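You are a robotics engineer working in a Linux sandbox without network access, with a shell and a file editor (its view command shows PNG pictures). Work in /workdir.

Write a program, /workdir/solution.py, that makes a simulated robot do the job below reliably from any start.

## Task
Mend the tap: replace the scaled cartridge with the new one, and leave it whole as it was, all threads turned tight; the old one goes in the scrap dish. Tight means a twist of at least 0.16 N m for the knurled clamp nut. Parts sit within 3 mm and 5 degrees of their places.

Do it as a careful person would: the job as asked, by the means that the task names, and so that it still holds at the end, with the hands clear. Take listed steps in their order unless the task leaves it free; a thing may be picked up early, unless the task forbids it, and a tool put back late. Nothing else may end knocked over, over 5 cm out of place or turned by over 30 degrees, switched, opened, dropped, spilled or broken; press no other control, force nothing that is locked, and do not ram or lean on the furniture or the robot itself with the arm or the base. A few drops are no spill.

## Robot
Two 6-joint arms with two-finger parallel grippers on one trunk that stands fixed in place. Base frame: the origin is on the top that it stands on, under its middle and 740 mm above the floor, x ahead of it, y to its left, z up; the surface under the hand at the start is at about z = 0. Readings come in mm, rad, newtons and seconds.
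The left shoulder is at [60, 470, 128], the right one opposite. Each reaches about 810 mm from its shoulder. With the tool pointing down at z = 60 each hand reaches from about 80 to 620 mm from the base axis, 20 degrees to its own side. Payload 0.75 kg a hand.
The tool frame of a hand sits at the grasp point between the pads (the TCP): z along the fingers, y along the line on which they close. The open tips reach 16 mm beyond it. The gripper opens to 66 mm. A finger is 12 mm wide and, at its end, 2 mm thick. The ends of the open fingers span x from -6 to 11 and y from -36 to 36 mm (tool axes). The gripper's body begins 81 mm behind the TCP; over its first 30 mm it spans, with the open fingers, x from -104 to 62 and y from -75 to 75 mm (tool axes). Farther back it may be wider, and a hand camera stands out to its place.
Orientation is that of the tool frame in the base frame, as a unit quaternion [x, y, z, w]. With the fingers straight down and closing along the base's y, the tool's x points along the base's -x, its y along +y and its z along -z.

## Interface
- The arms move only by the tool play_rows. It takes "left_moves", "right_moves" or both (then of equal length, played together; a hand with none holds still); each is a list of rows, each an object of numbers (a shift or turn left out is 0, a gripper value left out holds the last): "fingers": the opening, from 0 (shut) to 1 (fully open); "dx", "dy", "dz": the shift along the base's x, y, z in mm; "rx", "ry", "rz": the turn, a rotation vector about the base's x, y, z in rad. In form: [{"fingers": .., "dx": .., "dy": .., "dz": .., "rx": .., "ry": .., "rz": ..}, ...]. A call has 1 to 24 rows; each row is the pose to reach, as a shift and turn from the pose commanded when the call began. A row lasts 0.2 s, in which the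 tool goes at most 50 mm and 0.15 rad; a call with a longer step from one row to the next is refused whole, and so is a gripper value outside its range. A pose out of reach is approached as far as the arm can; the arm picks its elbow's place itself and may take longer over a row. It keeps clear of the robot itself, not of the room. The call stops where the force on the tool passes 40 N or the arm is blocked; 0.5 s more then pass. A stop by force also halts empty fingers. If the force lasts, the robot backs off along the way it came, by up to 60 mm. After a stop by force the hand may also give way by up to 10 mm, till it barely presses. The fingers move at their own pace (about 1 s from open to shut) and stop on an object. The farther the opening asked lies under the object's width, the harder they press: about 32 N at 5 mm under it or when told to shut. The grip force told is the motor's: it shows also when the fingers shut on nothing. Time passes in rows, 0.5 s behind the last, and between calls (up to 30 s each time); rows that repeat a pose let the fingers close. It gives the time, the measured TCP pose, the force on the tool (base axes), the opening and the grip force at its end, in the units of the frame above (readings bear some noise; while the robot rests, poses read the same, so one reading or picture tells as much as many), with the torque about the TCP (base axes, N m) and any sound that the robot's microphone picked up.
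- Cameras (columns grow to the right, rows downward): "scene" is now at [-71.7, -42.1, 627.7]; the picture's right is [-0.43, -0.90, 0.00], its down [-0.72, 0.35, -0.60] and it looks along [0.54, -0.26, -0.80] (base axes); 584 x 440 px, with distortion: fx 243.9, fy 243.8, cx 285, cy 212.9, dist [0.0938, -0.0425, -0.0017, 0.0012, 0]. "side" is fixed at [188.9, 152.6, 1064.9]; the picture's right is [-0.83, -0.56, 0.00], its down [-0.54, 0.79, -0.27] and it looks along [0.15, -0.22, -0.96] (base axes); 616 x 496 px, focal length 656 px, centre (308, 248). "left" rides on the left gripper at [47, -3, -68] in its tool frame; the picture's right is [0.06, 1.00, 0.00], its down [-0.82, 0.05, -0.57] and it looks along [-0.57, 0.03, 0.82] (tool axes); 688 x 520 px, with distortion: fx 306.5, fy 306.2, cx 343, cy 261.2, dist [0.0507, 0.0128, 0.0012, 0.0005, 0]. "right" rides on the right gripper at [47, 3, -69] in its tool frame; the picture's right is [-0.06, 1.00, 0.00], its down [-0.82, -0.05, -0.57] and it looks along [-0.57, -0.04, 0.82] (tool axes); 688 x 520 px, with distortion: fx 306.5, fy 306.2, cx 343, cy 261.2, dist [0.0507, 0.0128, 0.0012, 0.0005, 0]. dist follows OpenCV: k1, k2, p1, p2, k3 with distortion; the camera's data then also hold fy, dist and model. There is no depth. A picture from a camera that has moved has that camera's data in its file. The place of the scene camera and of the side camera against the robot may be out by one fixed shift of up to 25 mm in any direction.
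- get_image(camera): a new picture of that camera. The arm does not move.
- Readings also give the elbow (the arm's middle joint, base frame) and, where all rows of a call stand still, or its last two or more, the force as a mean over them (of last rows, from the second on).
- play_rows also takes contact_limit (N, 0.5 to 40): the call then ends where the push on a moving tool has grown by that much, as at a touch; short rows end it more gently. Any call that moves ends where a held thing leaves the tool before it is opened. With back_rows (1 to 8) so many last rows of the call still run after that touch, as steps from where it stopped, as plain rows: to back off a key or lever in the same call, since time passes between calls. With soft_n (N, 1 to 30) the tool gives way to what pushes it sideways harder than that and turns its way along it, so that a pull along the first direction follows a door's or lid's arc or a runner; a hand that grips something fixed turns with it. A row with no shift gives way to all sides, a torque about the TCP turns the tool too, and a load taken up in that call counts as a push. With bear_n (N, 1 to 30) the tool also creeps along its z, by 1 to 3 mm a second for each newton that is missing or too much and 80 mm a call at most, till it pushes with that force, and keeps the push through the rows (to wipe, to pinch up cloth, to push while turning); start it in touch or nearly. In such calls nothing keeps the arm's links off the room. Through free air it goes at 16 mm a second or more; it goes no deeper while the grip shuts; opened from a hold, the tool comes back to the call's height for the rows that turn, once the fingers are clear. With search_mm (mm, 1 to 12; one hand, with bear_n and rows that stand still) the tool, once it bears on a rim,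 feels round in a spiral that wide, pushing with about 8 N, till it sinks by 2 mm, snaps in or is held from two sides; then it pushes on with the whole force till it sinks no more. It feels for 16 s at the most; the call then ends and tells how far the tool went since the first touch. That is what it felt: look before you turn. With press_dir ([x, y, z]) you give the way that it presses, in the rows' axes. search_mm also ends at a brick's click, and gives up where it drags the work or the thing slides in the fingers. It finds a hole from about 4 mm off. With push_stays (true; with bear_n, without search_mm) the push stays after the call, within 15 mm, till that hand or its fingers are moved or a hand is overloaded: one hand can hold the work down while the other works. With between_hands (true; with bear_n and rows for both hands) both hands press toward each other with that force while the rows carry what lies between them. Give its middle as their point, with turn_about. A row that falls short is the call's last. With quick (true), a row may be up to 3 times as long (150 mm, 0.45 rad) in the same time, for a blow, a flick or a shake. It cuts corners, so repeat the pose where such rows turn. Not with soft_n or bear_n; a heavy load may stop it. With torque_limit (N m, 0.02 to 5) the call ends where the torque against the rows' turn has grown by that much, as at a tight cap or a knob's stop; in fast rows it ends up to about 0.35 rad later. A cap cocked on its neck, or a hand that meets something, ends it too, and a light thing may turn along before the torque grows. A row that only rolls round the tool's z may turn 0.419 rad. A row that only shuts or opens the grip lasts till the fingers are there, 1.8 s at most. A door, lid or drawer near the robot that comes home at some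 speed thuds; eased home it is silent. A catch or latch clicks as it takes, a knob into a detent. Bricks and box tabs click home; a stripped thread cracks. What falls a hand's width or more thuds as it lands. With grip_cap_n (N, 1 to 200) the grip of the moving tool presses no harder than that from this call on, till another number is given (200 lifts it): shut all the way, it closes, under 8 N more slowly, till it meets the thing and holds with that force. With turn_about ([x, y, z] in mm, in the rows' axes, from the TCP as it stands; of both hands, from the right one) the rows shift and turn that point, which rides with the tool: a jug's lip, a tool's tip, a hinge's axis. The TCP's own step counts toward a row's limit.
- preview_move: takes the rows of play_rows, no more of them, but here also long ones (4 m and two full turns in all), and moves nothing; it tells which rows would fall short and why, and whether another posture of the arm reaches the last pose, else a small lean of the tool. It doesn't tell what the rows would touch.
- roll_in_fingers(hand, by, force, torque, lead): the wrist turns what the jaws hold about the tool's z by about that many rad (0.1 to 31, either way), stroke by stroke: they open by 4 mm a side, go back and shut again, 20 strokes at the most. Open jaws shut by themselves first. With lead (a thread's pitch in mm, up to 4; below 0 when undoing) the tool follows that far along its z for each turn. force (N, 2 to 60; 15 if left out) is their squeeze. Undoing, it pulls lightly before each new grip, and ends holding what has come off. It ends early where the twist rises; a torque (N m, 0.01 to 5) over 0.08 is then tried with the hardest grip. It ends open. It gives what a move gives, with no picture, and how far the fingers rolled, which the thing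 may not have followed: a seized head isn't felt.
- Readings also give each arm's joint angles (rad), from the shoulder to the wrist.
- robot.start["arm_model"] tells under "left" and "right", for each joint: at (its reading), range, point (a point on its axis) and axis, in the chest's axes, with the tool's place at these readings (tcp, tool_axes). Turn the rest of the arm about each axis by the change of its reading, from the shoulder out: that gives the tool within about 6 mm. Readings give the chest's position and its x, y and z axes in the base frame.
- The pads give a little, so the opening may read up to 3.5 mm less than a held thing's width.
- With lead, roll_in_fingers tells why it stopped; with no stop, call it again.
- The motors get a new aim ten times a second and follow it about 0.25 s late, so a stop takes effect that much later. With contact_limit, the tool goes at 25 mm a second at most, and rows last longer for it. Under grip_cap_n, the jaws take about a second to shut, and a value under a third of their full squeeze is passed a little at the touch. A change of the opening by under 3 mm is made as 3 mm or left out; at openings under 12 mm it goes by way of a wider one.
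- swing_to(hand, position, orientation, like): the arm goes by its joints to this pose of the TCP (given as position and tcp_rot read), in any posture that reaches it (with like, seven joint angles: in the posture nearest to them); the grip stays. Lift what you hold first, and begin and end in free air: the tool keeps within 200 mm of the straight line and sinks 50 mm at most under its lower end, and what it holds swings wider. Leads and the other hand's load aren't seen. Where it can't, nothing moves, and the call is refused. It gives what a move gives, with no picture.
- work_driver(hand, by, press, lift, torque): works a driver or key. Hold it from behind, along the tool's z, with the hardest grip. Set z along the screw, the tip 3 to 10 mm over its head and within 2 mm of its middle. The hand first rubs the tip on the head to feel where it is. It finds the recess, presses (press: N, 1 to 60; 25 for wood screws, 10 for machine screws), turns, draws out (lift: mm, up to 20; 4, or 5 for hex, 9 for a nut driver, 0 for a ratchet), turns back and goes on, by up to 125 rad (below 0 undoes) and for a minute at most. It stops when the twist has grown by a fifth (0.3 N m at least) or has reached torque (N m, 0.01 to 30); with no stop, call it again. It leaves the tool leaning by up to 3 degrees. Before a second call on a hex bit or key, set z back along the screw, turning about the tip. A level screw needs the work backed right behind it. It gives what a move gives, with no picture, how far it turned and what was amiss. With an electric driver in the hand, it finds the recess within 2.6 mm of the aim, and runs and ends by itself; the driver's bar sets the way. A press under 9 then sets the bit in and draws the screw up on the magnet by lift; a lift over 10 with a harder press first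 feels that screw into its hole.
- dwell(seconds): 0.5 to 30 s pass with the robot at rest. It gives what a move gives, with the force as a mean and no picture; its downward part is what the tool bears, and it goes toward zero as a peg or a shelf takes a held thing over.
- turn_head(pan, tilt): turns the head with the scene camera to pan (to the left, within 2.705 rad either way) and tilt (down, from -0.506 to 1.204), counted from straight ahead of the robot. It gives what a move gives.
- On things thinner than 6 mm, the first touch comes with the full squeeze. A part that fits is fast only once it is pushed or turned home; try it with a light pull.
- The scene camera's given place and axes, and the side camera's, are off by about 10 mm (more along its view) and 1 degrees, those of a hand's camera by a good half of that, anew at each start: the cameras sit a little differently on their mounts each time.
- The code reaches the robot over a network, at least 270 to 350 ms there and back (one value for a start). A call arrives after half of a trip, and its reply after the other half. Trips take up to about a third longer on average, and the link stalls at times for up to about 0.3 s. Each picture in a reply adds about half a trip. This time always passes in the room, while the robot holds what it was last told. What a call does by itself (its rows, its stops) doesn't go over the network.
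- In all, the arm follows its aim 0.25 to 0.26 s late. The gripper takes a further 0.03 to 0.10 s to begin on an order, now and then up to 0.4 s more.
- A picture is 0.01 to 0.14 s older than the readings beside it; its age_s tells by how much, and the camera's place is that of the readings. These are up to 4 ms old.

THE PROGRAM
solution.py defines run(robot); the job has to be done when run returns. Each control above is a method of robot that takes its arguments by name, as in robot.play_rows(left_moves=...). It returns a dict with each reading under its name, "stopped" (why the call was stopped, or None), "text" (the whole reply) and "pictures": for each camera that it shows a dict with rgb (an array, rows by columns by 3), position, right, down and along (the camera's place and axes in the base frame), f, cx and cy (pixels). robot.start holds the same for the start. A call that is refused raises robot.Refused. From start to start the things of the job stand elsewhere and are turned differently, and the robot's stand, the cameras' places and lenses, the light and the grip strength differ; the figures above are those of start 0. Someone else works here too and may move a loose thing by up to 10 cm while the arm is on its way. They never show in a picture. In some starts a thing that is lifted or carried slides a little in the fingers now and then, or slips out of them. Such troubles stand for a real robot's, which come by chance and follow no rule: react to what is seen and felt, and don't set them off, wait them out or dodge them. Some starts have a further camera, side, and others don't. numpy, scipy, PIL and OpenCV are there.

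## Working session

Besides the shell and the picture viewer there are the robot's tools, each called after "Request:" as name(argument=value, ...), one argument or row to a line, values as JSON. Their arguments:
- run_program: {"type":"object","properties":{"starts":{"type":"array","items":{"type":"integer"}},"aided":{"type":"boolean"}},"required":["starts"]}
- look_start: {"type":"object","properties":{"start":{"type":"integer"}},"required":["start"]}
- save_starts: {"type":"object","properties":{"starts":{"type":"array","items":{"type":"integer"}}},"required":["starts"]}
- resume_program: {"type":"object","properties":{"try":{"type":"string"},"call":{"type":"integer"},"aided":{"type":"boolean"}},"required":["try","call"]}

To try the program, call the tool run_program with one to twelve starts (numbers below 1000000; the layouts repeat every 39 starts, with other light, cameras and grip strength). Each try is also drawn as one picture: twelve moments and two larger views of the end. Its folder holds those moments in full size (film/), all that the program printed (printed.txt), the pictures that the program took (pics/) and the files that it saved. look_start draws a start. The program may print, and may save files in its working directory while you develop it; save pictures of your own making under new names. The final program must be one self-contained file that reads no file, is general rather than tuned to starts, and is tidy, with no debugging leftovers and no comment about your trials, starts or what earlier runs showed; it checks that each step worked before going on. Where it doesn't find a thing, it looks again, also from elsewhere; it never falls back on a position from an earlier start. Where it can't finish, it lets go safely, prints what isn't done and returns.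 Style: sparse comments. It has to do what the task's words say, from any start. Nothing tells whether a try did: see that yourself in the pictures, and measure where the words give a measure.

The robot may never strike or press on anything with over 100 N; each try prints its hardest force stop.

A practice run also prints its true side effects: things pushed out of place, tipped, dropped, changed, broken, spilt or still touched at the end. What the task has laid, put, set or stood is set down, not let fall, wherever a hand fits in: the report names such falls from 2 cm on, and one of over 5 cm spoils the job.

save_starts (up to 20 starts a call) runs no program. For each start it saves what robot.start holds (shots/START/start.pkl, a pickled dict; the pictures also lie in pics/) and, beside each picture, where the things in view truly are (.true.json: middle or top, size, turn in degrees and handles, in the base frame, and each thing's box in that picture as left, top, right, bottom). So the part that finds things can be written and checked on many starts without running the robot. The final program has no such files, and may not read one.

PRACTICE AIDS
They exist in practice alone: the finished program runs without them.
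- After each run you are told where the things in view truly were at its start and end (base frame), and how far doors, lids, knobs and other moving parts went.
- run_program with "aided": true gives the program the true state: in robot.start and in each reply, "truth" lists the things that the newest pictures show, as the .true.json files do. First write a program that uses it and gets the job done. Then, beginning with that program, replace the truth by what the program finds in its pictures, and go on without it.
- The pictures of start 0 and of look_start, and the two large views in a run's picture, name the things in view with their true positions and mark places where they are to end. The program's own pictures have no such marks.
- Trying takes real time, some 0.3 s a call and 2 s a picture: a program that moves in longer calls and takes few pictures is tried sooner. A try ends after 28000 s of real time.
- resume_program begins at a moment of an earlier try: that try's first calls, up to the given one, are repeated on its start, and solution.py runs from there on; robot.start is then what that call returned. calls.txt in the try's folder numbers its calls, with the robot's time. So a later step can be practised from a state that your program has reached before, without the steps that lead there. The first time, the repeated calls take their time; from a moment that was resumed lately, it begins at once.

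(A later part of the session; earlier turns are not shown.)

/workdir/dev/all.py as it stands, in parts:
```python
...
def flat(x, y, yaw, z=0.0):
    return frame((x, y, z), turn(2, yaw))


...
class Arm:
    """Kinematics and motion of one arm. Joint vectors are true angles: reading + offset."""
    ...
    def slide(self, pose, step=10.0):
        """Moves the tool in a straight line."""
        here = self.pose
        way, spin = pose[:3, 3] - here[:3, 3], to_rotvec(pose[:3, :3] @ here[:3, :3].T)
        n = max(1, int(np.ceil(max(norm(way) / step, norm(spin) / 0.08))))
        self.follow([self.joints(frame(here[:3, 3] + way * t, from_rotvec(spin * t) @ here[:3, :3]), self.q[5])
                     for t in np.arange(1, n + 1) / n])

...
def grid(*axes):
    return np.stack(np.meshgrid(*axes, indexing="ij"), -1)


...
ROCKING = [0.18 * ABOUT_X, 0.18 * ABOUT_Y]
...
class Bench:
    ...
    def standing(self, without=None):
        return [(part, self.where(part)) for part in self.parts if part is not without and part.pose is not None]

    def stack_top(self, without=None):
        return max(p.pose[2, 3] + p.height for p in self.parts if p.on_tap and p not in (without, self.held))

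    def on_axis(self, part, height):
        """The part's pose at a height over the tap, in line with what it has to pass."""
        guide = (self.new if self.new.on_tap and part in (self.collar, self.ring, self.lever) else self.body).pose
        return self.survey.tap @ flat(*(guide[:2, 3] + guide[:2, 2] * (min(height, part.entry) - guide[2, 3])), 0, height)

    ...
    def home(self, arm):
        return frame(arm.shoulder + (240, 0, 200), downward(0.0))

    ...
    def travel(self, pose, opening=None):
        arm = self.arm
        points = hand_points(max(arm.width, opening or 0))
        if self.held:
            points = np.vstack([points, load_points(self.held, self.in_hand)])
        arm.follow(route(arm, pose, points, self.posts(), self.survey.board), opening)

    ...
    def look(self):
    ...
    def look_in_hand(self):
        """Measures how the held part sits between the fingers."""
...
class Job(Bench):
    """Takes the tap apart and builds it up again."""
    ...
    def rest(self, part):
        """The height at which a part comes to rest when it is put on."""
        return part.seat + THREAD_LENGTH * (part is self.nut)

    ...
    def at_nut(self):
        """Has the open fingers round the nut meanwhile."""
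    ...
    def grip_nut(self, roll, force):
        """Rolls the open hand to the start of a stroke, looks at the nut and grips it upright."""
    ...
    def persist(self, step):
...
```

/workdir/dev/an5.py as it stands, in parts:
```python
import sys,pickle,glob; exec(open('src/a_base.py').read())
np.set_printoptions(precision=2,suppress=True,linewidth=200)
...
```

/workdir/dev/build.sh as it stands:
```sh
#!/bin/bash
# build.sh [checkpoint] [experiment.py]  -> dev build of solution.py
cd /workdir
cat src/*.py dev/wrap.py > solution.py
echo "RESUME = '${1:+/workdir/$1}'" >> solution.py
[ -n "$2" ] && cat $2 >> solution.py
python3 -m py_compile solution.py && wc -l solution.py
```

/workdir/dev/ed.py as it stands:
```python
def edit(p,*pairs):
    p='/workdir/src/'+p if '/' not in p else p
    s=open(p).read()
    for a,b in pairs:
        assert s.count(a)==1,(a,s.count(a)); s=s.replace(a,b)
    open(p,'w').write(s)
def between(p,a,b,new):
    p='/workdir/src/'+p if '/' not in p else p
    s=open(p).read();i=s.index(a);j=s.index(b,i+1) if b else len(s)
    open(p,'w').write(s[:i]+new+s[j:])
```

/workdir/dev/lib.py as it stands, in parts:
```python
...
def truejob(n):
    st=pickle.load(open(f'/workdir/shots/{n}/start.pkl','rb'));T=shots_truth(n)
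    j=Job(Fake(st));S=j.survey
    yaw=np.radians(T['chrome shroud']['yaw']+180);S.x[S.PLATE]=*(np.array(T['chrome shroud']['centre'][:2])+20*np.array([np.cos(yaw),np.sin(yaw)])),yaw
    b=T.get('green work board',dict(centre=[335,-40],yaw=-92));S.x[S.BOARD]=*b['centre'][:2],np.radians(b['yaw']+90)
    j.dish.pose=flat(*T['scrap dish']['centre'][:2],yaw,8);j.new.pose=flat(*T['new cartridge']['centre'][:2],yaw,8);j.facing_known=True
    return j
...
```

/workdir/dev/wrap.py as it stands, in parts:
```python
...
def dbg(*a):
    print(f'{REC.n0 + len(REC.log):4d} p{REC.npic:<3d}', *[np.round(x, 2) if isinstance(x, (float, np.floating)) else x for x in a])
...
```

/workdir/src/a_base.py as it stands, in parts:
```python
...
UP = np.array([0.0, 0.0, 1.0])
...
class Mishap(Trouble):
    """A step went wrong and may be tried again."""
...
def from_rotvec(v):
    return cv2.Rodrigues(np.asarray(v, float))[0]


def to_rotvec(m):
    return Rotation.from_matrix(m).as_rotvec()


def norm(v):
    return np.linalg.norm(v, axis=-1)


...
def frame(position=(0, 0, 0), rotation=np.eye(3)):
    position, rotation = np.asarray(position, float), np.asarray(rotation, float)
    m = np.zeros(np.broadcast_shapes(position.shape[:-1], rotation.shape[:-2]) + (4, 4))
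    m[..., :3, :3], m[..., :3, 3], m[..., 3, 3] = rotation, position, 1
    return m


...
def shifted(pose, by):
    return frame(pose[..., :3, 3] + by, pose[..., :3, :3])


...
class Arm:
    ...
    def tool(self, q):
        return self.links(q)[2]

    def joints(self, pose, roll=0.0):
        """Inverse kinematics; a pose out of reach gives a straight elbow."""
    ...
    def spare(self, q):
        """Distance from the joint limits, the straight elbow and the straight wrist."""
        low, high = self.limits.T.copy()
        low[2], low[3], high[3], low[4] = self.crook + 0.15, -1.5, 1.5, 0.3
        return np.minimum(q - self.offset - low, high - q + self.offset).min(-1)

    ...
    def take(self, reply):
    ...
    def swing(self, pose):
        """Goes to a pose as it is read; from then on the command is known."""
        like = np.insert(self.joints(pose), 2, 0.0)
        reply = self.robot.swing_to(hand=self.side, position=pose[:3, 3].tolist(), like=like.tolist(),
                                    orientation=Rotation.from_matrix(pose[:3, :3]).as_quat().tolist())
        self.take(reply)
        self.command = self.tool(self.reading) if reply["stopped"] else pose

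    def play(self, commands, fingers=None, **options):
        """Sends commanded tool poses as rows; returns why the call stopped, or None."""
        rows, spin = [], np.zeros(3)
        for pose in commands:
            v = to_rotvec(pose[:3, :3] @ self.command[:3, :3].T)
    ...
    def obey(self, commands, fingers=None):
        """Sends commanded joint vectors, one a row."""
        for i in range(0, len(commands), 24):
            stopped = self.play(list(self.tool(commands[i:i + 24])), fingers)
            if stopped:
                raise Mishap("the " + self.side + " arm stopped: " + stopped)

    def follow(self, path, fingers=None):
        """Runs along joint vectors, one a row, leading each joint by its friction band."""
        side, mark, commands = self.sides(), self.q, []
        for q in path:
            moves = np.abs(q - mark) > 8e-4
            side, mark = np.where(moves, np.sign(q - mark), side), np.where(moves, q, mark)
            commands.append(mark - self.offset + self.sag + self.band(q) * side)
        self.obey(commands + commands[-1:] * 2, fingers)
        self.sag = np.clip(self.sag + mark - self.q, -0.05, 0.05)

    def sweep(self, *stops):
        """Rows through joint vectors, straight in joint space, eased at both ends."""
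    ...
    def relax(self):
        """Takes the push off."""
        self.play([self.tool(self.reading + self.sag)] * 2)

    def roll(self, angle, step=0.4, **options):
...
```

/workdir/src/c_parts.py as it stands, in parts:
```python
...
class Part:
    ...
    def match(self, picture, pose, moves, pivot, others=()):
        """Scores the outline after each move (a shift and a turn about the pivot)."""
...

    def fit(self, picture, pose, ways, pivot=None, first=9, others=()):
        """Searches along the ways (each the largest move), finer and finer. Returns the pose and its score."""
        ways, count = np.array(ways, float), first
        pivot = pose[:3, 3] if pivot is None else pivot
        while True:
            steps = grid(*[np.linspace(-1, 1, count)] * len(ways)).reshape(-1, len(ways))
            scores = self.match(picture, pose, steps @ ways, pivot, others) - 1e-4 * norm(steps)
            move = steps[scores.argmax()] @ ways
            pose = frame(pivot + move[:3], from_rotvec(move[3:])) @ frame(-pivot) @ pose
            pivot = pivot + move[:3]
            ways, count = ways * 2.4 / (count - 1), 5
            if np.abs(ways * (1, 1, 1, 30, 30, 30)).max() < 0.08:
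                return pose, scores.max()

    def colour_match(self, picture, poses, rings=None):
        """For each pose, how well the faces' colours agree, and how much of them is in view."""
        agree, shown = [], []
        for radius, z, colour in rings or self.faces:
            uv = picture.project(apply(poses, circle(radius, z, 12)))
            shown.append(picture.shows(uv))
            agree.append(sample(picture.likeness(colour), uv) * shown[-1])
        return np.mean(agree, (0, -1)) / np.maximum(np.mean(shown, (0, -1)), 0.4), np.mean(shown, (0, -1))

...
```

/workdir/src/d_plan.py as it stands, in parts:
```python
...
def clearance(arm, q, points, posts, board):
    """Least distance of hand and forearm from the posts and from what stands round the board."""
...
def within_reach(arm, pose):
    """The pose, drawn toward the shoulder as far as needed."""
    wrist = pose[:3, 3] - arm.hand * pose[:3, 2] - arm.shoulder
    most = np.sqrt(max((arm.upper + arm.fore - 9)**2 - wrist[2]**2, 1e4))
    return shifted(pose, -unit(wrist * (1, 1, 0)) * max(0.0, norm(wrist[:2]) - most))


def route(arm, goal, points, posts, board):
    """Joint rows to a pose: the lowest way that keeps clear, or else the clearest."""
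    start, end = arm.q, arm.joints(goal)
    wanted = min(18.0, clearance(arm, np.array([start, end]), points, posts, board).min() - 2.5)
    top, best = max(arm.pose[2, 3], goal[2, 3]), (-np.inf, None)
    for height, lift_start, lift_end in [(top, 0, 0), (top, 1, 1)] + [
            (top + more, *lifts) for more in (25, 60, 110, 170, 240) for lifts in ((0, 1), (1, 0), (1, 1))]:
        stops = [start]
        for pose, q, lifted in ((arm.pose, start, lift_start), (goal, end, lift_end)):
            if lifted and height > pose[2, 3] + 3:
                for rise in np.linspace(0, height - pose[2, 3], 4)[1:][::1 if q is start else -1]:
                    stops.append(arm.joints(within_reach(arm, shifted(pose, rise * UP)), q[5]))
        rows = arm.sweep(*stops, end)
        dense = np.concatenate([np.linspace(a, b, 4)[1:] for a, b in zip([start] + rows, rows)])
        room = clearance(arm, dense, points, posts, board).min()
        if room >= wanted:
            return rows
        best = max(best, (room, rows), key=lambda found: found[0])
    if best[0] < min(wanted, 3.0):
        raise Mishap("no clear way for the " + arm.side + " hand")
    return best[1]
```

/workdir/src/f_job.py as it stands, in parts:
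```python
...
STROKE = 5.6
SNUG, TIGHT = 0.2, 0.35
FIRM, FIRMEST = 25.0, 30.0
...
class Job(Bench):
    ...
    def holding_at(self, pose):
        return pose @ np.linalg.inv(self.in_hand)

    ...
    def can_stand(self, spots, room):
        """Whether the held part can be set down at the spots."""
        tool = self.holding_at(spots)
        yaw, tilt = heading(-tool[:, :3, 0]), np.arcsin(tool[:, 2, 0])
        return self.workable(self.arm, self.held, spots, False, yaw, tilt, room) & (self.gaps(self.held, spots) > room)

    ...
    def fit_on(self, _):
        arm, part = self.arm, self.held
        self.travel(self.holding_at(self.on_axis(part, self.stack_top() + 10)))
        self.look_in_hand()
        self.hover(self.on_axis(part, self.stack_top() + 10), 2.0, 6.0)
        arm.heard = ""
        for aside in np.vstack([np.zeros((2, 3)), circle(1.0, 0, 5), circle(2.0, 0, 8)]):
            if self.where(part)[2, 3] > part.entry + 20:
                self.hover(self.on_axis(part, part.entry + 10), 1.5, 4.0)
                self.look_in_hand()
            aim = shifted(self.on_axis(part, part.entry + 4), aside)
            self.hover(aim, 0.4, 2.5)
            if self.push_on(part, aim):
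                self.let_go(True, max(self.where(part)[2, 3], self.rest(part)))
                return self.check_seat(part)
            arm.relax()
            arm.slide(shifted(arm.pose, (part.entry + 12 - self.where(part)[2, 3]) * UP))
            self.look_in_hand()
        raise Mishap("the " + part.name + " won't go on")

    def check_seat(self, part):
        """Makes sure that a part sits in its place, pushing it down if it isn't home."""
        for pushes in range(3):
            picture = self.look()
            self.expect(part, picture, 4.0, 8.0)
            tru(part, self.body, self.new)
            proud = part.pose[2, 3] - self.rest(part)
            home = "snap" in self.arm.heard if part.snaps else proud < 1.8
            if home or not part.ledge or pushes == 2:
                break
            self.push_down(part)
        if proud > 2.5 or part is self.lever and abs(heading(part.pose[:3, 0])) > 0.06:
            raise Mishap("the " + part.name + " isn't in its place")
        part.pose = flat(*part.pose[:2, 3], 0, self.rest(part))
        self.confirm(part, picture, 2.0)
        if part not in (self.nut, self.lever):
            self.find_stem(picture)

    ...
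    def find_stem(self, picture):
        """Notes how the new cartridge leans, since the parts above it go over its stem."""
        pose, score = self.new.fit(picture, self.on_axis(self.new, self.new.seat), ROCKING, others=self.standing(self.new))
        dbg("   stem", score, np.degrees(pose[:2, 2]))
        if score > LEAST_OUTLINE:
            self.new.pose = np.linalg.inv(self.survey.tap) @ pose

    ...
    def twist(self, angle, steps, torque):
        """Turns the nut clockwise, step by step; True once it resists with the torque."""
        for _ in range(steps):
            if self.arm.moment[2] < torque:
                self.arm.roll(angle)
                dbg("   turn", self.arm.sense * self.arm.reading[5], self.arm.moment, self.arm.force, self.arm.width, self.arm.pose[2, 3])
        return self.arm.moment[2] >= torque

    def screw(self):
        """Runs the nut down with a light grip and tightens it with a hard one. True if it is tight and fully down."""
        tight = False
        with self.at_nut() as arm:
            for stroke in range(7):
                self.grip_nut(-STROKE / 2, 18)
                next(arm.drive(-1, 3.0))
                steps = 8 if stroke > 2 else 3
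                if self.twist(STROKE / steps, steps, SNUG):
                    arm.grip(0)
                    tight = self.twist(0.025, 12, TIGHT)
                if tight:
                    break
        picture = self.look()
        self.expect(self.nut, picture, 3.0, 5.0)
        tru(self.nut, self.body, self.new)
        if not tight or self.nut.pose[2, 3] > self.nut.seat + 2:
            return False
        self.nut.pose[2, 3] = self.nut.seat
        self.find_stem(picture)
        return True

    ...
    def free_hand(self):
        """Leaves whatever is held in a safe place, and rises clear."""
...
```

```bash
cd /workdir/dev && python3 - <<'EOF'
from ed import *
edit('a_base.py',('''        self.take(reply)
        self.command = self.tool(self.reading) if reply["stopped"] else commands[-1]
        if reply["stopped"]:
            dbg("   STOP", reply["stopped"], self.width, self.pose[:3, 3])
        return reply["stopped"]
''','''        self.take(reply)
        stopped = reply["stopped"] or ("out of reach" if "out of reach" in reply["text"] else None)
        self.command = self.tool(self.reading) if stopped else commands[-1]
        if stopped:
            dbg("   STOP", stopped, self.width, self.pose[:3, 3])
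        return stopped
'''),('''        """Sends commanded joint vectors, one a row."""
        for i in range(0, len(commands), 24):
''','''        """Sends commanded joint vectors, one a row; a long first step is split up."""
        first = np.linalg.inv(self.command) @ self.tool(commands[0])
        rows = int(max(norm(first[:3, 3]) / 40, norm(to_rotvec(first[:3, :3])) / 0.125))
        commands = list(np.linspace(self.joints(self.command, commands[0][5]), commands[0], rows + 2)[1:-1]) + list(commands)
        for i in range(0, len(commands), 24):
'''),('''        self.sag = np.clip(self.sag + mark - self.q, -0.05, 0.05)
''','''        if np.abs(mark - self.q).max() > 0.12:
            raise Mishap("the " + self.side + " arm was held back")
        self.sag = np.clip(self.sag + mark - self.q, -0.05, 0.05)
'''),('''        self.play([self.tool(self.reading + self.sag)] * 2)
''','''        self.obey([self.reading + self.sag] * 2)
'''))
between('c_parts.py','    def fit(self','    def colour_match','''    def fit(self, picture, pose, ways, pivot=None, first=9, others=(), leads=3):
        """Searches along the ways (each the largest move), finer and finer. Returns the pose and its score."""
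        ways, pivot = np.array(ways, float), pose[:3, 3] if pivot is None else pivot
        steps = grid(*[np.linspace(-1, 1, first)] * len(ways)).reshape(-1, len(ways))
        scores = self.match(picture, pose, steps @ ways, pivot, others) - 1e-4 * norm(steps)
        finer, found = ways * 2.4 / (first - 1), []
        for i in {*np.argsort(-scores)[:leads], *[len(steps) // 2] * (leads > 1)}:
            move = steps[i] @ ways
            moved = frame(pivot + move[:3], from_rotvec(move[3:])) @ frame(-pivot) @ pose
            done = np.abs(finer * (1, 1, 1, 30, 30, 30)).max() < 0.08
            found.append((moved, scores[i]) if done else self.fit(picture, moved, finer, pivot + move[:3], 5, others, 1))
        return max(found, key=lambda result: result[1])

''')
between('d_plan.py','def route(',None,'''def route(arm, goal, points, posts, board):
    """Joint rows to a pose: the lowest way that keeps clear, or else the clearest."""
    ends = np.array([arm.q, arm.joints(goal)])
    wanted = min(18.0, 0.75 * clearance(arm, ends, points, posts, board).min() - 0.5)
    top, best = max(arm.pose[2, 3], goal[2, 3]), (-np.inf, -np.inf, None)
    for height, lift_start, lift_end in [(top, 0, 0), (top, 1, 1)] + [
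            (top + more, *lifts) for more in (25, 60, 110, 170, 240) for lifts in ((0, 1), (1, 0), (1, 1))]:
        stops = [ends[0]]
        for pose, q, lifted, order in ((arm.pose, ends[0], lift_start, 1), (goal, ends[1], lift_end, -1)):
            if lifted and height > pose[2, 3] + 3:
                for rise in np.linspace(0, height - pose[2, 3], 4)[1:][::order]:
                    stops.append(arm.joints(within_reach(arm, shifted(pose, rise * UP)), q[5]))
        rows = arm.sweep(*stops, ends[1])
        dense = np.concatenate([np.linspace(a, b, 4)[1:] for a, b in zip([ends[0]] + rows, rows)])
        if arm.spare(dense).min() < min(0.05, arm.spare(ends).min() - 0.01):
            continue
        room = clearance(arm, dense, points, posts, board).min()
        if room >= wanted:
            return rows
        best = max(best, (room - 0.2 * len(rows), room, rows), key=lambda found: found[0])
    if best[1] < min(wanted - 3.0, 3.0):
        raise Mishap("no clear way for the " + arm.side + " hand")
    return best[2]
''')
edit('f_job.py',('np.arcsin(tool[:, 2, 0])','np.arcsin(-tool[:, 2, 0])'),
('SNUG, TIGHT = 0.2, 0.35','SNUG, TIGHT = 0.2, 0.4'),('self.twist(0.025, 12, TIGHT)','self.twist(0.04, 12, TIGHT)'),
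('''        self.travel(self.holding_at(self.on_axis(part, self.stack_top() + 10)))
        self.look_in_hand()
''','''        above = self.holding_at(self.on_axis(part, self.stack_top() + 10))
        self.travel(above)
        self.look_in_hand()
'''),
('''        raise Mishap("the " + part.name + " won't go on")
''','''        if self.new.on_tap:
            self.free_hand()
            self.travel(above)
            self.find_stem(self.look())
        raise Mishap("the " + part.name + " won't go on")
'''),
('''        if part not in (self.nut, self.lever):
''','''        if part is not self.lever:
'''),
('''        pose, score = self.new.fit(picture, self.on_axis(self.new, self.new.seat), ROCKING, others=self.standing(self.new))
''','''        ways = np.array(ROCKING) * (0.22 if self.nut.on_tap else 1)
        pose, score = self.new.fit(picture, self.on_axis(self.new, self.new.seat), ways, others=self.standing(self.new))
'''))
EOF
python3 t10.py && cat t5.py
```

```text
023_start42 85 clamp nut 104.3 0.63 [-0.3  1. ] 0.63 [-0.3  0.9]
023_start42 90 limiter ring 148.4 0.69 [-0.4  0.8] 0.69 [-0.4  0.8]
023_start42 96 shroud 97.9 0.63 [-0.6  0.9] 0.63 [-0.6  0.9]
023_start67 87 clamp nut 103.9 0.66 [0.  1.1] 0.66 [0.  1.1]
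023_start67 92 limiter ring 150.2 0.61 [0.  1.4] 0.61 [0.  1.5]
023_start67 98 shroud 97.8 0.59 [-0.4  1.2] 0.59 [-0.3  1.2]
022 27 clamp nut 108.4 0.66 [-0.5  1. ] 0.66 [-0.6  1. ]
022 39 limiter ring 149.9 0.66 [-0.2  1.1] 0.66 [-0.1  1.1]
022 45 shroud 97.1 0.65 [-0.4  0.9] 0.65 [-0.5  1. ]
020_start2 88 clamp nut 108.8 0.68 [-0.6  1.2] 0.68 [-0.7  1.2]
020_start2 100 limiter ring 149.7 0.65 [-0.7  0.8] 0.65 [-0.7  0.8]
020_start2 106 shroud 97.3 0.67 [-0.3  0.7] 0.67 [-0.2  0.6]
020_start6 75 clamp nut 109.2 0.67 [-0.5 -0.6] 0.68 [-0.6 -0.5]
020_start6 87 limiter ring 150.2 0.66 [-0.5 -0.5] 0.66 [-0.6 -0.5]
020_start6 93 shroud 97.2 0.7 [-0.4 -0.4] 0.7 [-0.5 -0.4]
from lib import *
# offline planning through the whole job
for n in map(int,sys.argv[1:]) if sys.argv[1:] else range(39):
    j=truejob(n);out=[];t0=time.time()
    def take(part,arm,yaw,tilt):
        j.arm=arm;out.append(f'{part.name[:3]}:{arm.side[0]}{np.degrees(tilt):.0f}');j.cur=part
    def park(t): j.cur.on_tap=False;j.cur.pose=t
    def scrap(t): park(t)
    def fit_on(t): j.cur.put_on_tap()
    j.take,j.park,j.scrap,j.fit_on=take,park,scrap,fit_on
    try:
        for p,d in [(p,park) for p in(j.lever,j.shroud,j.ring,j.nut,j.collar)]+[(j.old,scrap)]+[(p,fit_on) for p in(j.new,j.collar,j.nut,j.ring,j.shroud,j.lever)]:
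            for k in range(4):
                if j.carry(p,d): break
            else: raise Trouble('loop')
    except Trouble as e: out.append('FAIL '+str(e))
    arm=min(j.arms,key=lambda a:norm(a.shoulder-j.survey.tap[:3,3]))
    ya=heading(j.survey.tap[:3,3]-arm.shoulder)+np.linspace(-2.8,2.8,30);P=frame(j.survey.tap[:3,3]+136*UP,downward(ya));q=arm.joints(P)
    j.lever.pose=None
    print(n,' '.join(out),'| nut spare %.2f room %.0f'%(arm.spare(q).min(),clearance(arm,q,hand_points(64),j.posts(None,False),j.survey.board).min()),round(time.time()-t0,1))
```

```bash
cd /workdir/dev && cat > t12.py <<'EOF'
from lib import *
import lib
# kinematic dry run of the whole job
def dry(n,noise=0.0):
    j=truejob(n);notes=[];st=dict(top=0,room=99,rows=0);rng=np.random.default_rng(n)
    j.robot.Refused=KeyError
    for a in j.arms:
        a.offset=rng.normal(0,.03,6)*(1,.3,.3,1.5,1,1.5);a.reading=a.joints(j.home(a));a.command=a.tool(a.reading)
    def follow(a,path,fingers=None):
        path=np.array(path);lo,hi=a.limits.T;r=path-a.offset
        if (r<lo+.01).any() or (r>hi-.01).any(): notes.append('LIMIT '+st['step'])
        st['top']=max(st['top'],a.tool(path)[:,2,3].max()*(st['step']!='take the hands away'));st['rows']+=len(path)
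        a.reading=path[-1]-a.offset+rng.normal(0,noise,6);a.command=a.tool(a.reading)
        if fingers is not None:a.width=fingers
    Arm.follow=follow
    Arm.settle=lambda a,pose,*k:a.slide(pose)
    Arm.relax=lambda a:None;Arm.swing=lambda a,p:None;Arm.play=lambda a,*k,**kw:None
    def roll(a,angle): a.reading=a.reading+np.eye(6)[5]*angle*a.sense
    Arm.roll=roll
    def grip(a,opening,force=0): a.width=opening or 2*j.around.radius-1
    Arm.grip=grip
    def drive(a,way,longest=4,aim=None):
        a.slide(shifted(a.pose,way*3*UP));yield 20,1
    Arm.drive=drive
    j.look=j.look_in_hand=lambda:None;j.expect=lambda *a:None;j.find_dish=lambda p:True;j.find_stem=lambda p:None
    j.pull_off=lambda p:j.arm.slide(shifted(j.arm.pose,18*UP))
    def push_on(part,aim): j.arm.slide(j.holding_at(j.on_axis(part,j.rest(part))));return True
    j.push_on=push_on
    j.check_seat=lambda part:setattr(part,'pose',flat(0,0,0,j.rest(part)))
    def twist(*a): j.nut.pose[2,3]=104;return True
    j.twist=twist
    route0=lib.route
    def route1(arm,goal,points,posts,board):
        rows=route0(arm,goal,points,posts,board)
        dense=np.concatenate([np.linspace(a,b,4)[1:] for a,b in zip([arm.q]+rows,rows)])
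        c=clearance(arm,dense,points,posts,board).min()
        if c<st['room']: st['room']=c;st['where']=st['step']
        return rows
    lib.route=route1
    lib.print=lambda *a:notes.append(' '.join(map(str,a)))
    try:
        for name,step in j.steps()[1:]:
            st['step']=name;j.persist(step)
    except Trouble as e: notes.append('FAIL '+name+str(e))
    lib.route=route0
    sys.stdout.write(f"{n} top {st['top']:.0f} room {st['room']:.1f} ({st['where']}) rows {st['rows']} {notes}\n");sys.stdout.flush()
if __name__=='__main__':
    for n in map(int,sys.argv[1:]) if sys.argv[1:] else range(39): dry(n,0.002)
EOF
nproc; time (seq 0 38 | OMP_NUM_THREADS=1 xargs -P 4 -n 3 python3 t12.py | sort -n)
```

```text
2
0 top 353 room 9.1 (take off the lever) rows 790 []
1 top 328 room 8.2 (take off the lever) rows 915 []
2 top 349 room 7.5 (fit the new cartridge) rows 815 []
3 top 356 room 8.4 (put the old cartridge in the scrap dish) rows 888 []
4 top 356 room 7.1 (fit the new cartridge) rows 800 []
5 top 353 room 8.7 (put the old cartridge in the scrap dish) rows 812 []
6 top 325 room 9.3 (put the old cartridge in the scrap dish) rows 775 []
7 top 350 room 9.5 (take off the shroud) rows 827 []
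8 top 349 room 9.3 (put the old cartridge in the scrap dish) rows 924 []
9 top 384 room 9.3 (take off the limiter ring) rows 857 []
10 top 353 room 8.9 (take the hands away) rows 935 []
11 top 352 room 9.3 (take off the limiter ring) rows 924 []
12 top 356 room 7.4 (fit the new cartridge) rows 789 []
13 top 353 room 9.2 (take off the lever) rows 809 []
14 top 350 room 9.9 (take the hands away) rows 909 []
15 top 353 room 9.6 (take off the shroud) rows 822 []
16 top 331 room 9.5 (take off the lever) rows 740 []
17 top 348 room 6.5 (put the old cartridge in the scrap dish) rows 941 []
18 top 383 room 7.1 (take off the thrust collar) rows 940 []
19 top 325 room 7.0 (take off the thrust collar) rows 751 []
20 top 357 room 8.4 (put the old cartridge in the scrap dish) rows 1029 []
21 top 356 room 8.1 (fit the new cartridge) rows 861 []
22 top 350 room 9.8 (take off the shroud) rows 818 []
23 top 324 room 8.2 (take off the lever) rows 748 []
24 top 327 room 9.8 (take off the lever) rows 750 []
25 top 352 room 9.7 (take off the thrust collar) rows 791 []
26 top 329 room 9.5 (fit the new cartridge) rows 900 []
27 top 353 room 8.9 (put the old cartridge in the scrap dish) rows 912 []
28 top 329 room 9.0 (take off the thrust collar) rows 927 []
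29 top 353 room 6.4 (put the old cartridge in the scrap dish) rows 960 []
30 top 349 room 8.1 (take off the shroud) rows 841 []
31 top 348 room 7.0 (take off the lever) rows 817 []
32 top 334 room 9.3 (take off the thrust collar) rows 880 []
33 top 352 room 10.0 (fit the new cartridge) rows 865 []
34 top 353 room 7.5 (take off the lever) rows 995 []
35 top 352 room 7.9 (put the old cartridge in the scrap dish) rows 950 []
36 top 355 room 8.0 (fit the new cartridge) rows 861 []
37 top 329 room 8.2 (put the old cartridge in the scrap dish) rows 901 []
38 top 347 room 9.0 (take off the lever) rows 928 []
real	0m20.515s
user	0m37.486s
sys	0m0.980s
```

```bash
cd /workdir && ls runs/023_start67/*.pkl | tr '\n' ' '; cat > dev/x4.py <<'EOF'
def _undo(job):
    with job.at_nut() as arm:
        job.grip_nut(1.0, 200)
        for i in range(22):
            arm.roll(-0.04 if i < 18 else -0.3)
            dbg('   undo', arm.sense * arm.reading[5], arm.moment[2], arm.width)
    return True
def _x(job):
    REC.job = job
    return [('undo', partial(_undo, job))]
Job.steps = _x
EOF
dev/build.sh runs/023_start67/ck10_427.pkl dev/x4.py
```

```text
runs/023_start67/ck00_0.pkl runs/023_start67/ck01_39.pkl runs/023_start67/ck02_63.pkl runs/023_start67/ck03_113.pkl runs/023_start67/ck03_87.pkl runs/023_start67/ck04_113.pkl runs/023_start67/ck05_180.pkl runs/023_start67/ck06_202.pkl runs/023_start67/ck06_238.pkl runs/023_start67/ck07_260.pkl runs/023_start67/ck07_279.pkl runs/023_start67/ck08_314.pkl runs/023_start67/ck09_342.pkl runs/023_start67/ck10_427.pkl runs/023_start67/ck11_456.pkl runs/023_start67/ck12_496.pkl runs/023_start67/ck13_524.pkl runs/023_start67/log.pkl 1640 solution.py
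```

Request:
resume_program(
  try="023_start67",
  call=427,
  aided=true,
)

```text
start 67: the program ran to its end; ended at 839 s after 39 calls; force stops 0; side effects: none; picture: runs/024_start67/film.png
truly, at the start (base frame, mm): mixer tap body middle [408.0, 56.0, 62.0], turned -113.0 degrees; new cartridge middle [413.0, -173.0, 45.0], turned -108.0 degrees; chrome shroud middle [395.0, 26.0, 129.0], turned -113.0 degrees; tap lever middle [409.0, 59.0, 179.0], turned -113.0 degrees; scrap dish top [283.0, -217.0, 12.0], turned -90.0 degrees; green work board middle [361.0, 33.0, 4.0], turned -90.0 degrees; scrap dish middle [283.0, -217.0, 19.0], turned -90.0 degrees; leaflet middle [640.0, 63.0, 133.0], turned -90.0 degrees
truly, at the end (base frame, mm): mixer tap body middle [404.0, 56.0, 62.0], turned -115.0 degrees; new cartridge middle [390.0, 27.0, 135.0], turned -110.0 degrees; thrust collar middle [391.0, 27.0, 138.0], turned -147.0 degrees; heat limiter ring middle [445.0, 289.0, 12.0], turned -111.0 degrees; knurled clamp nut middle [390.0, 26.0, 125.0], turned -160.0 degrees; chrome shroud middle [352.0, 229.0, 39.0], turned -112.0 degrees; tap lever middle [251.0, 93.0, 27.0], turned -114.0 degrees; scaled cartridge middle [284.0, -217.0, 49.0], turned -113.0 degrees; scrap dish top [283.0, -217.0, 12.0], turned -90.0 degrees; green work board middle [361.0, 34.0, 4.0], turned -90.0 degrees; leaflet middle [640.0, 63.0, 133.0], turned -90.0 degrees; scrap dish middle [283.0, -217.0, 19.0], turned -90.0 degrees; peg tray middle [340.0, -460.0, 15.0], turned -90.0 degrees; peg middle [225.0, -450.0, 8.0], turned -100.0 degrees
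 429 p1      look 29 30 [398.    29.28] 65.33 [ 0.01 -0.23 -0.2  -0.33 -0.08 -0.38]
 429 p1      measure clamp nut outline 0.59 colour 1.0 [0.47 0.23 0.  ] tilt [0. 0.] spin 0.0 at [398.19  29.6  104.  ]
 429 p1         T clamp nut [390.  26.] z [104.0, 145.0] yaw 93.0 tilt 0
 429 p1         settle 0 [-0.59  0.1  -0.53] [-0.    0.22 -0.02]
 429 p1         settle 0 [ -0.59   0.1  -61.03] [-0.    0.22 -0.02]
 430 p1         settle 1 [ 0.03  0.59 -1.38] [-0.42 -0.1  -0.  ]
 431 p2      look 17 17 [398.17  29.41] 65.31 [-0.18 -0.18 -0.14 -0.41  0.01 -0.2 ]
 431 p2      measure clamp nut outline 0.6 colour 0.99 [0.03 0.08 0.  ] tilt [0. 0.] spin 0.0 at [398.39  29.81 104.  ]
 431 p2         settle 0 [ 0.16  0.69 -2.84] [-0.43 -0.11 -0.02]
 431 p2         settle 0 [-1.26  1.87 -1.8 ] [ 5.91  4.77 -0.01]
 432 p2         settle 1 [ 1.16  0.25 -4.6 ] [0.4  0.2  0.33]
 433 p2         settle 2 [ 0.56  0.59 -5.01] [0.52 0.25 0.3 ]
 434 p2         settle 3 [0.48 0.4  0.41] [0.34 0.12 0.33]
 436 p3      look 31 31 [398.38  29.42] 65.48 [-0.24  0.37  0.35 -0.58  0.31  0.2 ]
 436 p3      measure clamp nut outline 0.68 colour 0.91 [0.27 0.   0.45] tilt [0. 0.] spin 0.0 at [398.87  29.82 104.45]
 436 p3         T clamp nut [390.  26.] z [104.0, 145.0] yaw 93.0 tilt 0
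 436 p3         T tap [390.3  26.5] z [8.0, 116.0] yaw -115.0 tilt 0
 436 p3         settle 0 [-0.09 -0.51  3.66] [ 0.16 -0.25  0.  ]
 437 p3      grip 44.3 33.2 [0.16 0.11 0.01]
 438 p3      undo 0.97 -0.12 43.9
 439 p3      undo 0.95 -0.28 43.9
 440 p3      undo 0.91 -0.3 43.9
 441 p3      undo 0.86 -0.29 43.9
 442 p3      undo 0.82 -0.19 43.9
 443 p3      undo 0.78 -0.16 43.9
 444 p3      undo 0.73 -0.14 43.9
 445 p3      undo 0.69 -0.12 43.9
 446 p3      undo 0.65 -0.06 43.9
 447 p3      undo 0.61 -0.07 43.9
 448 p3      undo 0.57 -0.05 43.9
 449 p3      undo 0.53 -0.09 43.9
 450 p3      undo 0.49 -0.05 43.9
 451 p3      undo 0.45 -0.05 43.9
 452 p3      undo 0.41 -0.09 43.9
 453 p3      undo 0.37 -0.08 43.9
 454 p3      undo 0.33 -0.03 43.9
 455 p3      undo 0.29 -0.03 43.9
 456 p3      undo -0.01 -0.08 43.9
 457 p3      undo -0.31 -0.05 43.9
 458 p3      undo -0.61 -0.06 43.9
 459 p3      undo -0.91 -0.04 43.9
real 115 cpu 2 calls 39 pics 3 t 838
```

```bash
cd /workdir && sed -i 's/SNUG, TIGHT = 0.2, 0.4$/SNUG, TIGHT = 0.2, 0.45/' src/f_job.py && grep -n "SNUG, TIGHT" src/f_job.py && dev/build.sh && cat > dev/s.sh <<'EOF'
#!/bin/bash
# short summary of a run's log
for d in "$@"; do echo "### $d"; grep -e "Trying" -e STOP -e Stopped -e "Not done" -e Traceback -e Error -e "^real" -e " plan " -e " find " -e "search" /workdir/runs/$d*/printed.txt | cut -c1-150; done
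EOF
chmod +x dev/s.sh
```

```text
5:SNUG, TIGHT = 0.2, 0.45
1629 solution.py
```

Request:
run_program(
  starts=[78,44,59],
)

```text
start 78: the program ran to its end; ended at 1003 s after 549 calls; force stops 2, the hardest at 44 N; side effects: none; picture: runs/025_start78/film.png
truly, at the start (base frame, mm): mixer tap body middle [327.0, -35.0, 62.0], turned -96.0 degrees; new cartridge middle [447.0, 86.0, 45.0], turned 37.0 degrees; chrome shroud middle [324.0, -67.0, 129.0], turned -96.0 degrees; tap lever middle [328.0, -32.0, 179.0], turned -96.0 degrees; scrap dish top [285.0, -200.0, 12.0], turned -90.0 degrees; scrap dish middle [285.0, -200.0, 19.0], turned -90.0 degrees; blue pyjama top middle [360.0, 542.0, 36.0], its own corners (two of the hem, then the upper outer ends) [[355.0, 621.0, 5.0], [364.0, 549.0, 5.0], [261.0, 492.0, 5.0], [436.0, 596.0, 5.0]], the middle of its top edge [338.0, 458.0, 9.0], 20% lying open; washing tub middle [350.0, 545.0, 42.0], turned 180.0 degrees; green work board middle [365.0, 50.0, 4.0], turned -90.0 degrees; peg middle [225.0, -450.0, 8.0], turned -100.0 degrees; peg tray middle [340.0, -460.0, 15.0], turned -90.0 degrees
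truly, at the end (base frame, mm): mixer tap body middle [326.0, -34.0, 62.0], turned -96.0 degrees; new cartridge middle [322.0, -67.0, 135.0], turned 37.0 degrees; thrust collar middle [322.0, -67.0, 138.0], turned 32.0 degrees; heat limiter ring middle [322.0, -66.0, 153.0], turned -97.0 degrees; chrome shroud middle [322.0, -66.0, 129.0], turned -96.0 degrees; tap lever middle [326.0, -31.0, 179.0], turned -96.0 degrees; scaled cartridge middle [284.0, -201.0, 49.0], turned -96.0 degrees; scrap dish top [284.0, -199.0, 12.0], turned -90.0 degrees; blue pyjama top middle [360.0, 542.0, 36.0], its own corners (two of the hem, then the upper outer ends) [[355.0, 621.0, 5.0], [364.0, 549.0, 5.0], [261.0, 492.0, 5.0], [436.0, 596.0, 5.0]], the middle of its top edge [338.0, 458.0, 9.0], 20% lying open; washing tub middle [350.0, 545.0, 42.0], turned 180.0 degrees; peg tray middle [340.0, -460.0, 15.0], turned -90.0 degrees; peg middle [225.0, -450.0, 8.0], turned -100.0 degrees; scrap dish middle [284.0, -199.0, 19.0], turned -90.0 degrees
7 p95     measure lever outline 0.64 colour 1.0 [ 0.01 -0.08  0.32] tilt [0.26 0.01] spin 0.0 at [323.95 -63.44 183.28]
 527 p95     measure lever outline 0.64 colour 1.0 [-0.   -0.01 -0.  ] tilt [0.3  0.09] spin 0.1 at [323.95 -63.45 183.28]
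 527 p95     measure lever outline 0.64 colour 1.0 [-0.   -0.01 -0.  ] tilt [0.29 0.07] spin 0.1 at [323.95 -63.45 183.28]
 527 p95     in hand [ 2.99  0.01 21.2 ] [-0.23 -0.24] width 47.3
 527 p95        settle 0 [ 1.22 -2.02 -1.28] [ 0.01 -0.26  0.05]
 528 p95        settle 1 [ 0.54 -0.83 -2.17] [ 0.18 -0.02  0.09]
 528 p95        settle 0 [ 0.54 -0.83 -8.17] [ 0.18 -0.02  0.09]
 529 p95        settle 1 [-0.21  1.32 -1.63] [ 0.49 -0.31  0.16]
 530 p95        settle 2 [ 0.67  0.51 -1.72] [ 0.44 -0.24 -0.11]
 531 p95        settle 3 [ 0.03 -0.67 -0.49] [ 0.08 -0.01 -0.12]
 532 p95        settle 4 [ 1.17  1.02 -0.83] [ 0.37 -0.2   0.1 ]
 533 p95        settle 5 [ 0.11  0.26 -0.75] [ 0.11 -0.06  0.17]
 534 p95        drive lag 0.53 res -2.97 went 3.47 miss [-0.64 -0.93] z 194.48 F [ 9.5 14.1  3.7] 47.3 
 535 p95        drive lag 0.0 res -3.48 went 5.06 miss [-0.46 -0.16] z 189.42 F [10.8 15.   3.5] 47.3 
 536 p95        drive lag 1.25 res -2.71 went 2.75 miss [-0.64 -0.05] z 186.66 F [ 9.2 15.1  4. ] 47.3 
 537 p95        drive lag 1.33 res -3.47 went 3.92 miss [-0.45 -0.23] z 182.74 F [ 9.3 13.8  2.9] 47.3 
 538 p95        drive lag 4.96 res -2.48 went 0.36 miss [-0.42 -0.32] z 182.38 F [4.1 7.7 1.8] 47.3 
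 539 p95        drive lag 11.92 res 5.01 went 0.04 miss [-0.39 -0.09] z 182.34 F [ 7.9 10.8 10.5] 47.3 
 540 p95        drive lag 18.92 res 6.37 went 0.0 miss [-0.32 -0.02] z 182.33 F [2.2 2.9 9.3] 47.3 
 541 p95        drive lag 25.93 res 11.96 went -0.01 miss [-0.6  0.2] z 182.34 F [ 0.3  0.1 14. ] 47.3 
 542 p95        drive lag 32.8 res 15.17 went 0.13 miss [-0.33  0.39] z 182.22 F [-1.3 -1.1 16.7] 47.3 
 543 p95        drive lag 36.29 res 19.27 went 0.01 miss [-0.24  0.47] z 182.21 F [ 1.3  1.8 21.8] 47.3 
 544 p95        drive lag 36.96 res 18.85 went 2.83 miss [-0.08  0.28] z 179.38 F [ 1.3  4.  21.8] 47.1 snap
 548 p96     look 47 48 [325.45 -65.77] 84.18 [-0.24  0.05 -0.14 -0.1  -0.23  0.06]
 548 p96     measure lever outline 0.66 colour 1.0 [0.11 0.83 0.  ] tilt [0. 0.] spin 0.72 at [325.3  -65.29 160.  ]
 548 p96     measure lever outline 0.66 colour 1.0 [0. 0. 0.] tilt [0. 0.] spin 0.75 at [325.3  -65.29 160.  ]
 548 p96  == 13 take the hands away t 997 real 1634
real 1639 cpu 52 calls 549 pics 96 t 1003

start 44: the program ran to its end; ended at 886 s after 490 calls; force stops 0; side effects: none; picture: runs/025_start44/film.png
truly, at the start (base frame, mm): mixer tap body middle [374.0, 44.0, 62.0], turned -111.0 degrees; new cartridge middle [451.0, -149.0, 45.0], turned -53.0 degrees; chrome shroud middle [363.0, 14.0, 129.0], turned -111.0 degrees; tap lever middle [376.0, 48.0, 179.0], turned -111.0 degrees; scrap dish top [272.0, -179.0, 12.0], turned -89.0 degrees; scrap dish middle [272.0, -179.0, 19.0], turned -89.0 degrees; green work board middle [350.0, 72.0, 4.0], turned -89.0 degrees; leaflet middle [635.0, 97.0, 133.0], turned -89.0 degrees
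truly, at the end (base frame, mm): mixer tap body middle [366.0, 44.0, 62.0], turned -117.0 degrees; new cartridge middle [351.0, 15.0, 135.0], turned -59.0 degrees; chrome shroud middle [351.0, 15.0, 129.0], turned -119.0 degrees; tap lever middle [366.0, 47.0, 179.0], turned -114.0 degrees; scaled cartridge middle [274.0, -175.0, 49.0], turned -113.0 degrees; scrap dish top [272.0, -178.0, 12.0], turned -89.0 degrees; blue pyjama top middle [360.0, 542.0, 36.0], its own corners (two of the hem, then the upper outer ends) [[355.0, 621.0, 5.0], [364.0, 549.0, 5.0], [261.0, 492.0, 5.0], [436.0, 596.0, 5.0]], the middle of its top edge [338.0, 458.0, 9.0], 20% lying open; washing tub middle [350.0, 545.0, 42.0], turned 180.0 degrees; peg tray middle [340.0, -460.0, 15.0], turned -90.0 degrees; peg middle [225.0, -450.0, 8.0], turned -100.0 degrees; scrap dish middle [272.0, -178.0, 19.0], turned -89.0 degrees
 [ 0.1  -0.06  0.03  0.08  0.09  0.05]
 470 p92     measure lever outline 0.63 colour 1.0 [-0.19  0.04  0.07] tilt [ 0.51 -0.19] spin -0.09 at [346.83  19.36 180.89]
 470 p92     measure lever outline 0.64 colour 1.0 [ 0.03 -0.24 -0.11] tilt [0.73 0.89] spin 0.32 at [346.86  19.12 180.77]
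 470 p92     measure lever outline 0.64 colour 1.0 [-0.06 -0.3  -0.12] tilt [0.75 0.96] spin 0.21 at [346.76  19.06 180.76]
 470 p92     in hand [ 4.9  -0.14 22.01] [-4.21 -0.06] width 47.3
 470 p92        settle 0 [-0.91 -0.04  1.11] [-0.19 -0.51  0.37]
 470 p92        settle 0 [-0.91 -0.04 -4.89] [-0.19 -0.51  0.37]
 471 p92        settle 1 [-1.01 -1.    4.14] [-0.56 -0.21  0.16]
 472 p92        settle 2 [ 0.75 -0.85 -6.24] [ 0.06 -0.11  0.01]
 473 p92        settle 3 [-0.24  0.01 -1.4 ] [ 0.15 -0.   -0.09]
 474 p92        drive lag 0.09 res -1.67 went 3.91 miss [-0.82  1.28] z 195.81 F [ 13.1 -20.6   6.4] 47.3 
 475 p92        drive lag 0.0 res -1.27 went 4.08 miss [-0.11  0.34] z 191.72 F [ 12.5 -19.9   6.5] 47.3 
 476 p92        drive lag 0.0 res -2.69 went 4.72 miss [0.29 0.56] z 187.0 F [ 15.1 -21.9   5.7] 47.3 
 477 p92        drive lag 0.87 res -2.85 went 3.13 miss [-0.46  1.08] z 183.88 F [ 15.3 -22.5   5.6] 47.3 
 478 p92        drive lag 5.0 res -0.84 went -0.13 miss [-0.46  0.94] z 184.01 F [ 14.1 -21.5   7.3] 47.3 
 479 p92        drive lag 11.75 res 2.88 went 0.25 miss [-0.52  0.83] z 183.76 F [ 12.3 -19.2  10.4] 47.3 
 480 p92        drive lag 18.99 res -0.76 went -0.23 miss [-0.25  0.46] z 183.99 F [ 3.5 -6.4  3. ] 47.3 
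 481 p92        drive lag 25.02 res 8.47 went 0.97 miss [-0.37  0.5 ] z 183.02 F [ 10.  -17.3  15.4] 47.3 
 482 p92        drive lag 31.83 res 12.1 went 0.19 miss [-0.39  0.43] z 182.83 F [  7.6 -13.9  18.1] 47.3 
 483 p92        drive lag 36.95 res 11.15 went 1.87 miss [-0.67 -0.71] z 180.96 F [-3.6  4.7 12. ] 47.3 
 484 p92        drive lag 39.83 res 13.33 went 0.62 miss [-0.52 -0.88] z 180.34 F [ 1.9 -2.9 16.4] 47.0 
 485 p92        drive lag 42.44 res 21.02 went 4.39 miss [-1.33 -1.27] z 175.95 F [ 12.3 -16.2  28.1] 46.8 snap
 489 p93     look 20 20 [347.42  18.68] 63.74 [-0.15 -0.06 -0.23 -0.05 -0.35  0.19]
 489 p93     measure lever outline 0.62 colour 1.0 [ 0.03 -2.18  0.53] tilt [0. 0.] spin 3.17 at [346.95  18.68 160.53]
 489 p93     measure lever outline 0.61 colour 1.0 [-0.06 -0.32  0.  ] tilt [0. 0.] spin 2.3 at [346.89  18.36 160.  ]
 489 p93  == 13 take the hands away t 880 real 1393
real 1398 cpu 50 calls 490 pics 93 t 886

start 59: the program ran to its end; ended at 648 s after 330 calls; force stops 1, the hardest at 40 N; side effects: none; picture: runs/025_start59/film.png
truly, at the start (base frame, mm): mixer tap body middle [286.0, 10.0, 62.0], turned -109.0 degrees; new cartridge middle [358.0, -165.0, 45.0], turned -143.0 degrees; chrome shroud middle [275.0, -20.0, 129.0], turned -109.0 degrees; tap lever middle [287.0, 13.0, 179.0], turned -109.0 degrees; scrap dish top [253.0, -189.0, 12.0], turned -92.0 degrees; scrap dish middle [253.0, -189.0, 19.0], turned -92.0 degrees; green work board middle [341.0, 59.0, 4.0], turned -92.0 degrees; leaflet middle [636.0, 54.0, 133.0], turned -89.0 degrees
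truly, at the end (base frame, mm): mixer tap body middle [286.0, 10.0, 62.0], turned -109.0 degrees; new cartridge middle [275.0, -22.0, 135.0], turned -143.0 degrees; thrust collar middle [422.0, 289.0, 12.0], turned -83.0 degrees; heat limiter ring middle [383.0, 147.0, 12.0], turned -110.0 degrees; knurled clamp nut middle [446.0, -229.0, 29.0], turned 89.0 degrees; chrome shroud middle [437.0, -65.0, 39.0], turned -108.0 degrees; tap lever middle [262.0, 214.0, 27.0], turned -110.0 degrees; scaled cartridge middle [254.0, -189.0, 49.0], turned -109.0 degrees; scrap dish top [254.0, -188.0, 12.0], turned -92.0 degrees; blue pyjama top middle [359.0, 542.0, 36.0], its own corners (two of the hem, then the upper outer ends) [[354.0, 621.0, 5.0], [364.0, 549.0, 5.0], [261.0, 493.0, 5.0], [436.0, 597.0, 5.0]], the middle of its top edge [338.0, 458.0, 9.0], 20% lying open; washing tub middle [350.0, 545.0, 42.0], turned 180.0 degrees; peg tray middle [340.0, -460.0, 15.0], turned -90.0 degrees; peg middle [225.0, -450.0, 8.0], turned -100.0 degrees; scrap dish middle [254.0, -188.0, 19.0], turned -92.0 degrees
 F [ 4.1  7.4 30. ] 23.1 
 307 p59        drive lag 33.47 res 27.29 went 0.1 miss [ 0.15 -0.35] z 150.91 F [-0.9 -1.6 28.9] 23.1 
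 308 p59        drive lag 36.97 res 28.45 went -0.0 miss [ 0.15 -0.35] z 150.91 F [ 1.   2.1 31. ] 23.1 
 309 p59     STOP stopped in row 3 (right hand): the force on the tool passed its limit at 40 N (the readings are from after the stop); the commanded pose is now the measured one 23.3 [278.17 -19.79 151.14]
 309 p59        drive lag inf res -3.25 went -0.22 miss [ 0.15 -0.34] z 151.14 F [-3.  -6.2 -2.8] 23.3 
 315 p60     look 70 70 [275.9  -22.58] 70.82 [-0.55  0.05 -0.1  -0.18 -0.18  0.26]
 315 p60     measure new cartridge outline 0.74 colour 0.75 [0.   0.   0.14] tilt [-0.2  -0.71] spin 0.0 at [275.9  -22.58  99.08]
 315 p60     measure new cartridge outline 0.73 colour 0.75 [0. 0. 0.] tilt [ 0.03 -0.59] spin 0.0 at [275.9  -22.58  98.  ]
 315 p60     stem 0.73 [ 0.03 -0.59]
 315 p60  == 8 fit the thrust collar t 610 real 866
 315 p60   plan thrust collar fit_on left [-34.93   4.  ] [275.92 -22.96 134.  ]
 318 p61     look 8 8 [275.83 -22.98] 70.92 [ 0.21  0.71  0.8  -0.12  0.4  -0.15]
 318 p61     measure thrust collar outline 0.83 colour 1.0 [-0.15  0.03  0.  ] tilt [0. 0.] spin 0.0 at [372.94 251.46   8.  ]
 318 p61        settle 0 [-2.43 -1.13  5.19] [-0.44 -0.79  0.23]
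 318 p61        settle 0 [ -2.43  -1.13 -74.31] [-0.44 -0.79  0.23]
 319 p61        settle 1 [-2.5   1.77 -4.68] [-0.16 -0.22  0.38]
 320 p61        settle 2 [-0.86  1.62 -1.16] [-0.29 -0.51 -0.3 ]
 321 p62     look 0 0 [275.85 -22.97] 70.92 [ 0.17  0.74  0.72  0.07  0.32 -0.03]
 321 p62    find thrust collar 0.67 [510.48 235.58]
 321 p62     measure thrust collar outline 0.42 colour 0.96 [ 8.77 -3.24  0.  ] tilt [0. 0.] spin 0.0 at [519.25 232.34   8.  ]
 321 p62     measure thrust collar outline 0.42 colour 0.96 [-0.05  0.    0.  ] tilt [0. 0.] spin 0.0 at [519.2  232.34   8.  ]
 321 p62        settle 0 [145.4  -17.48  -2.64] [-0.28 -0.51 -0.31]
 322 p62        settle 1 [ 1.72  1.09 -0.96] [-0.11 -0.38  0.03]
 323 p62        settle 2 [ 0.93  1.   -0.84] [-0.19 -0.3   0.07]
 324 p62        settle 3 [ 0.57  0.34 -0.76] [-0.21 -0.29  0.  ]
 325 p62     grip 0.0 24.1
Trying again: the fingers missed the thrust collar
 329 p62  == 8 fit the thrust collar t 643 real 896
Stopped: no hand can carry the thrust collar
Not done: fit the thrust collar; fit the clamp nut; fit the limiter ring; fit the shroud; fit the lever
real 900 cpu 35 calls 330 pics 62 t 648
```

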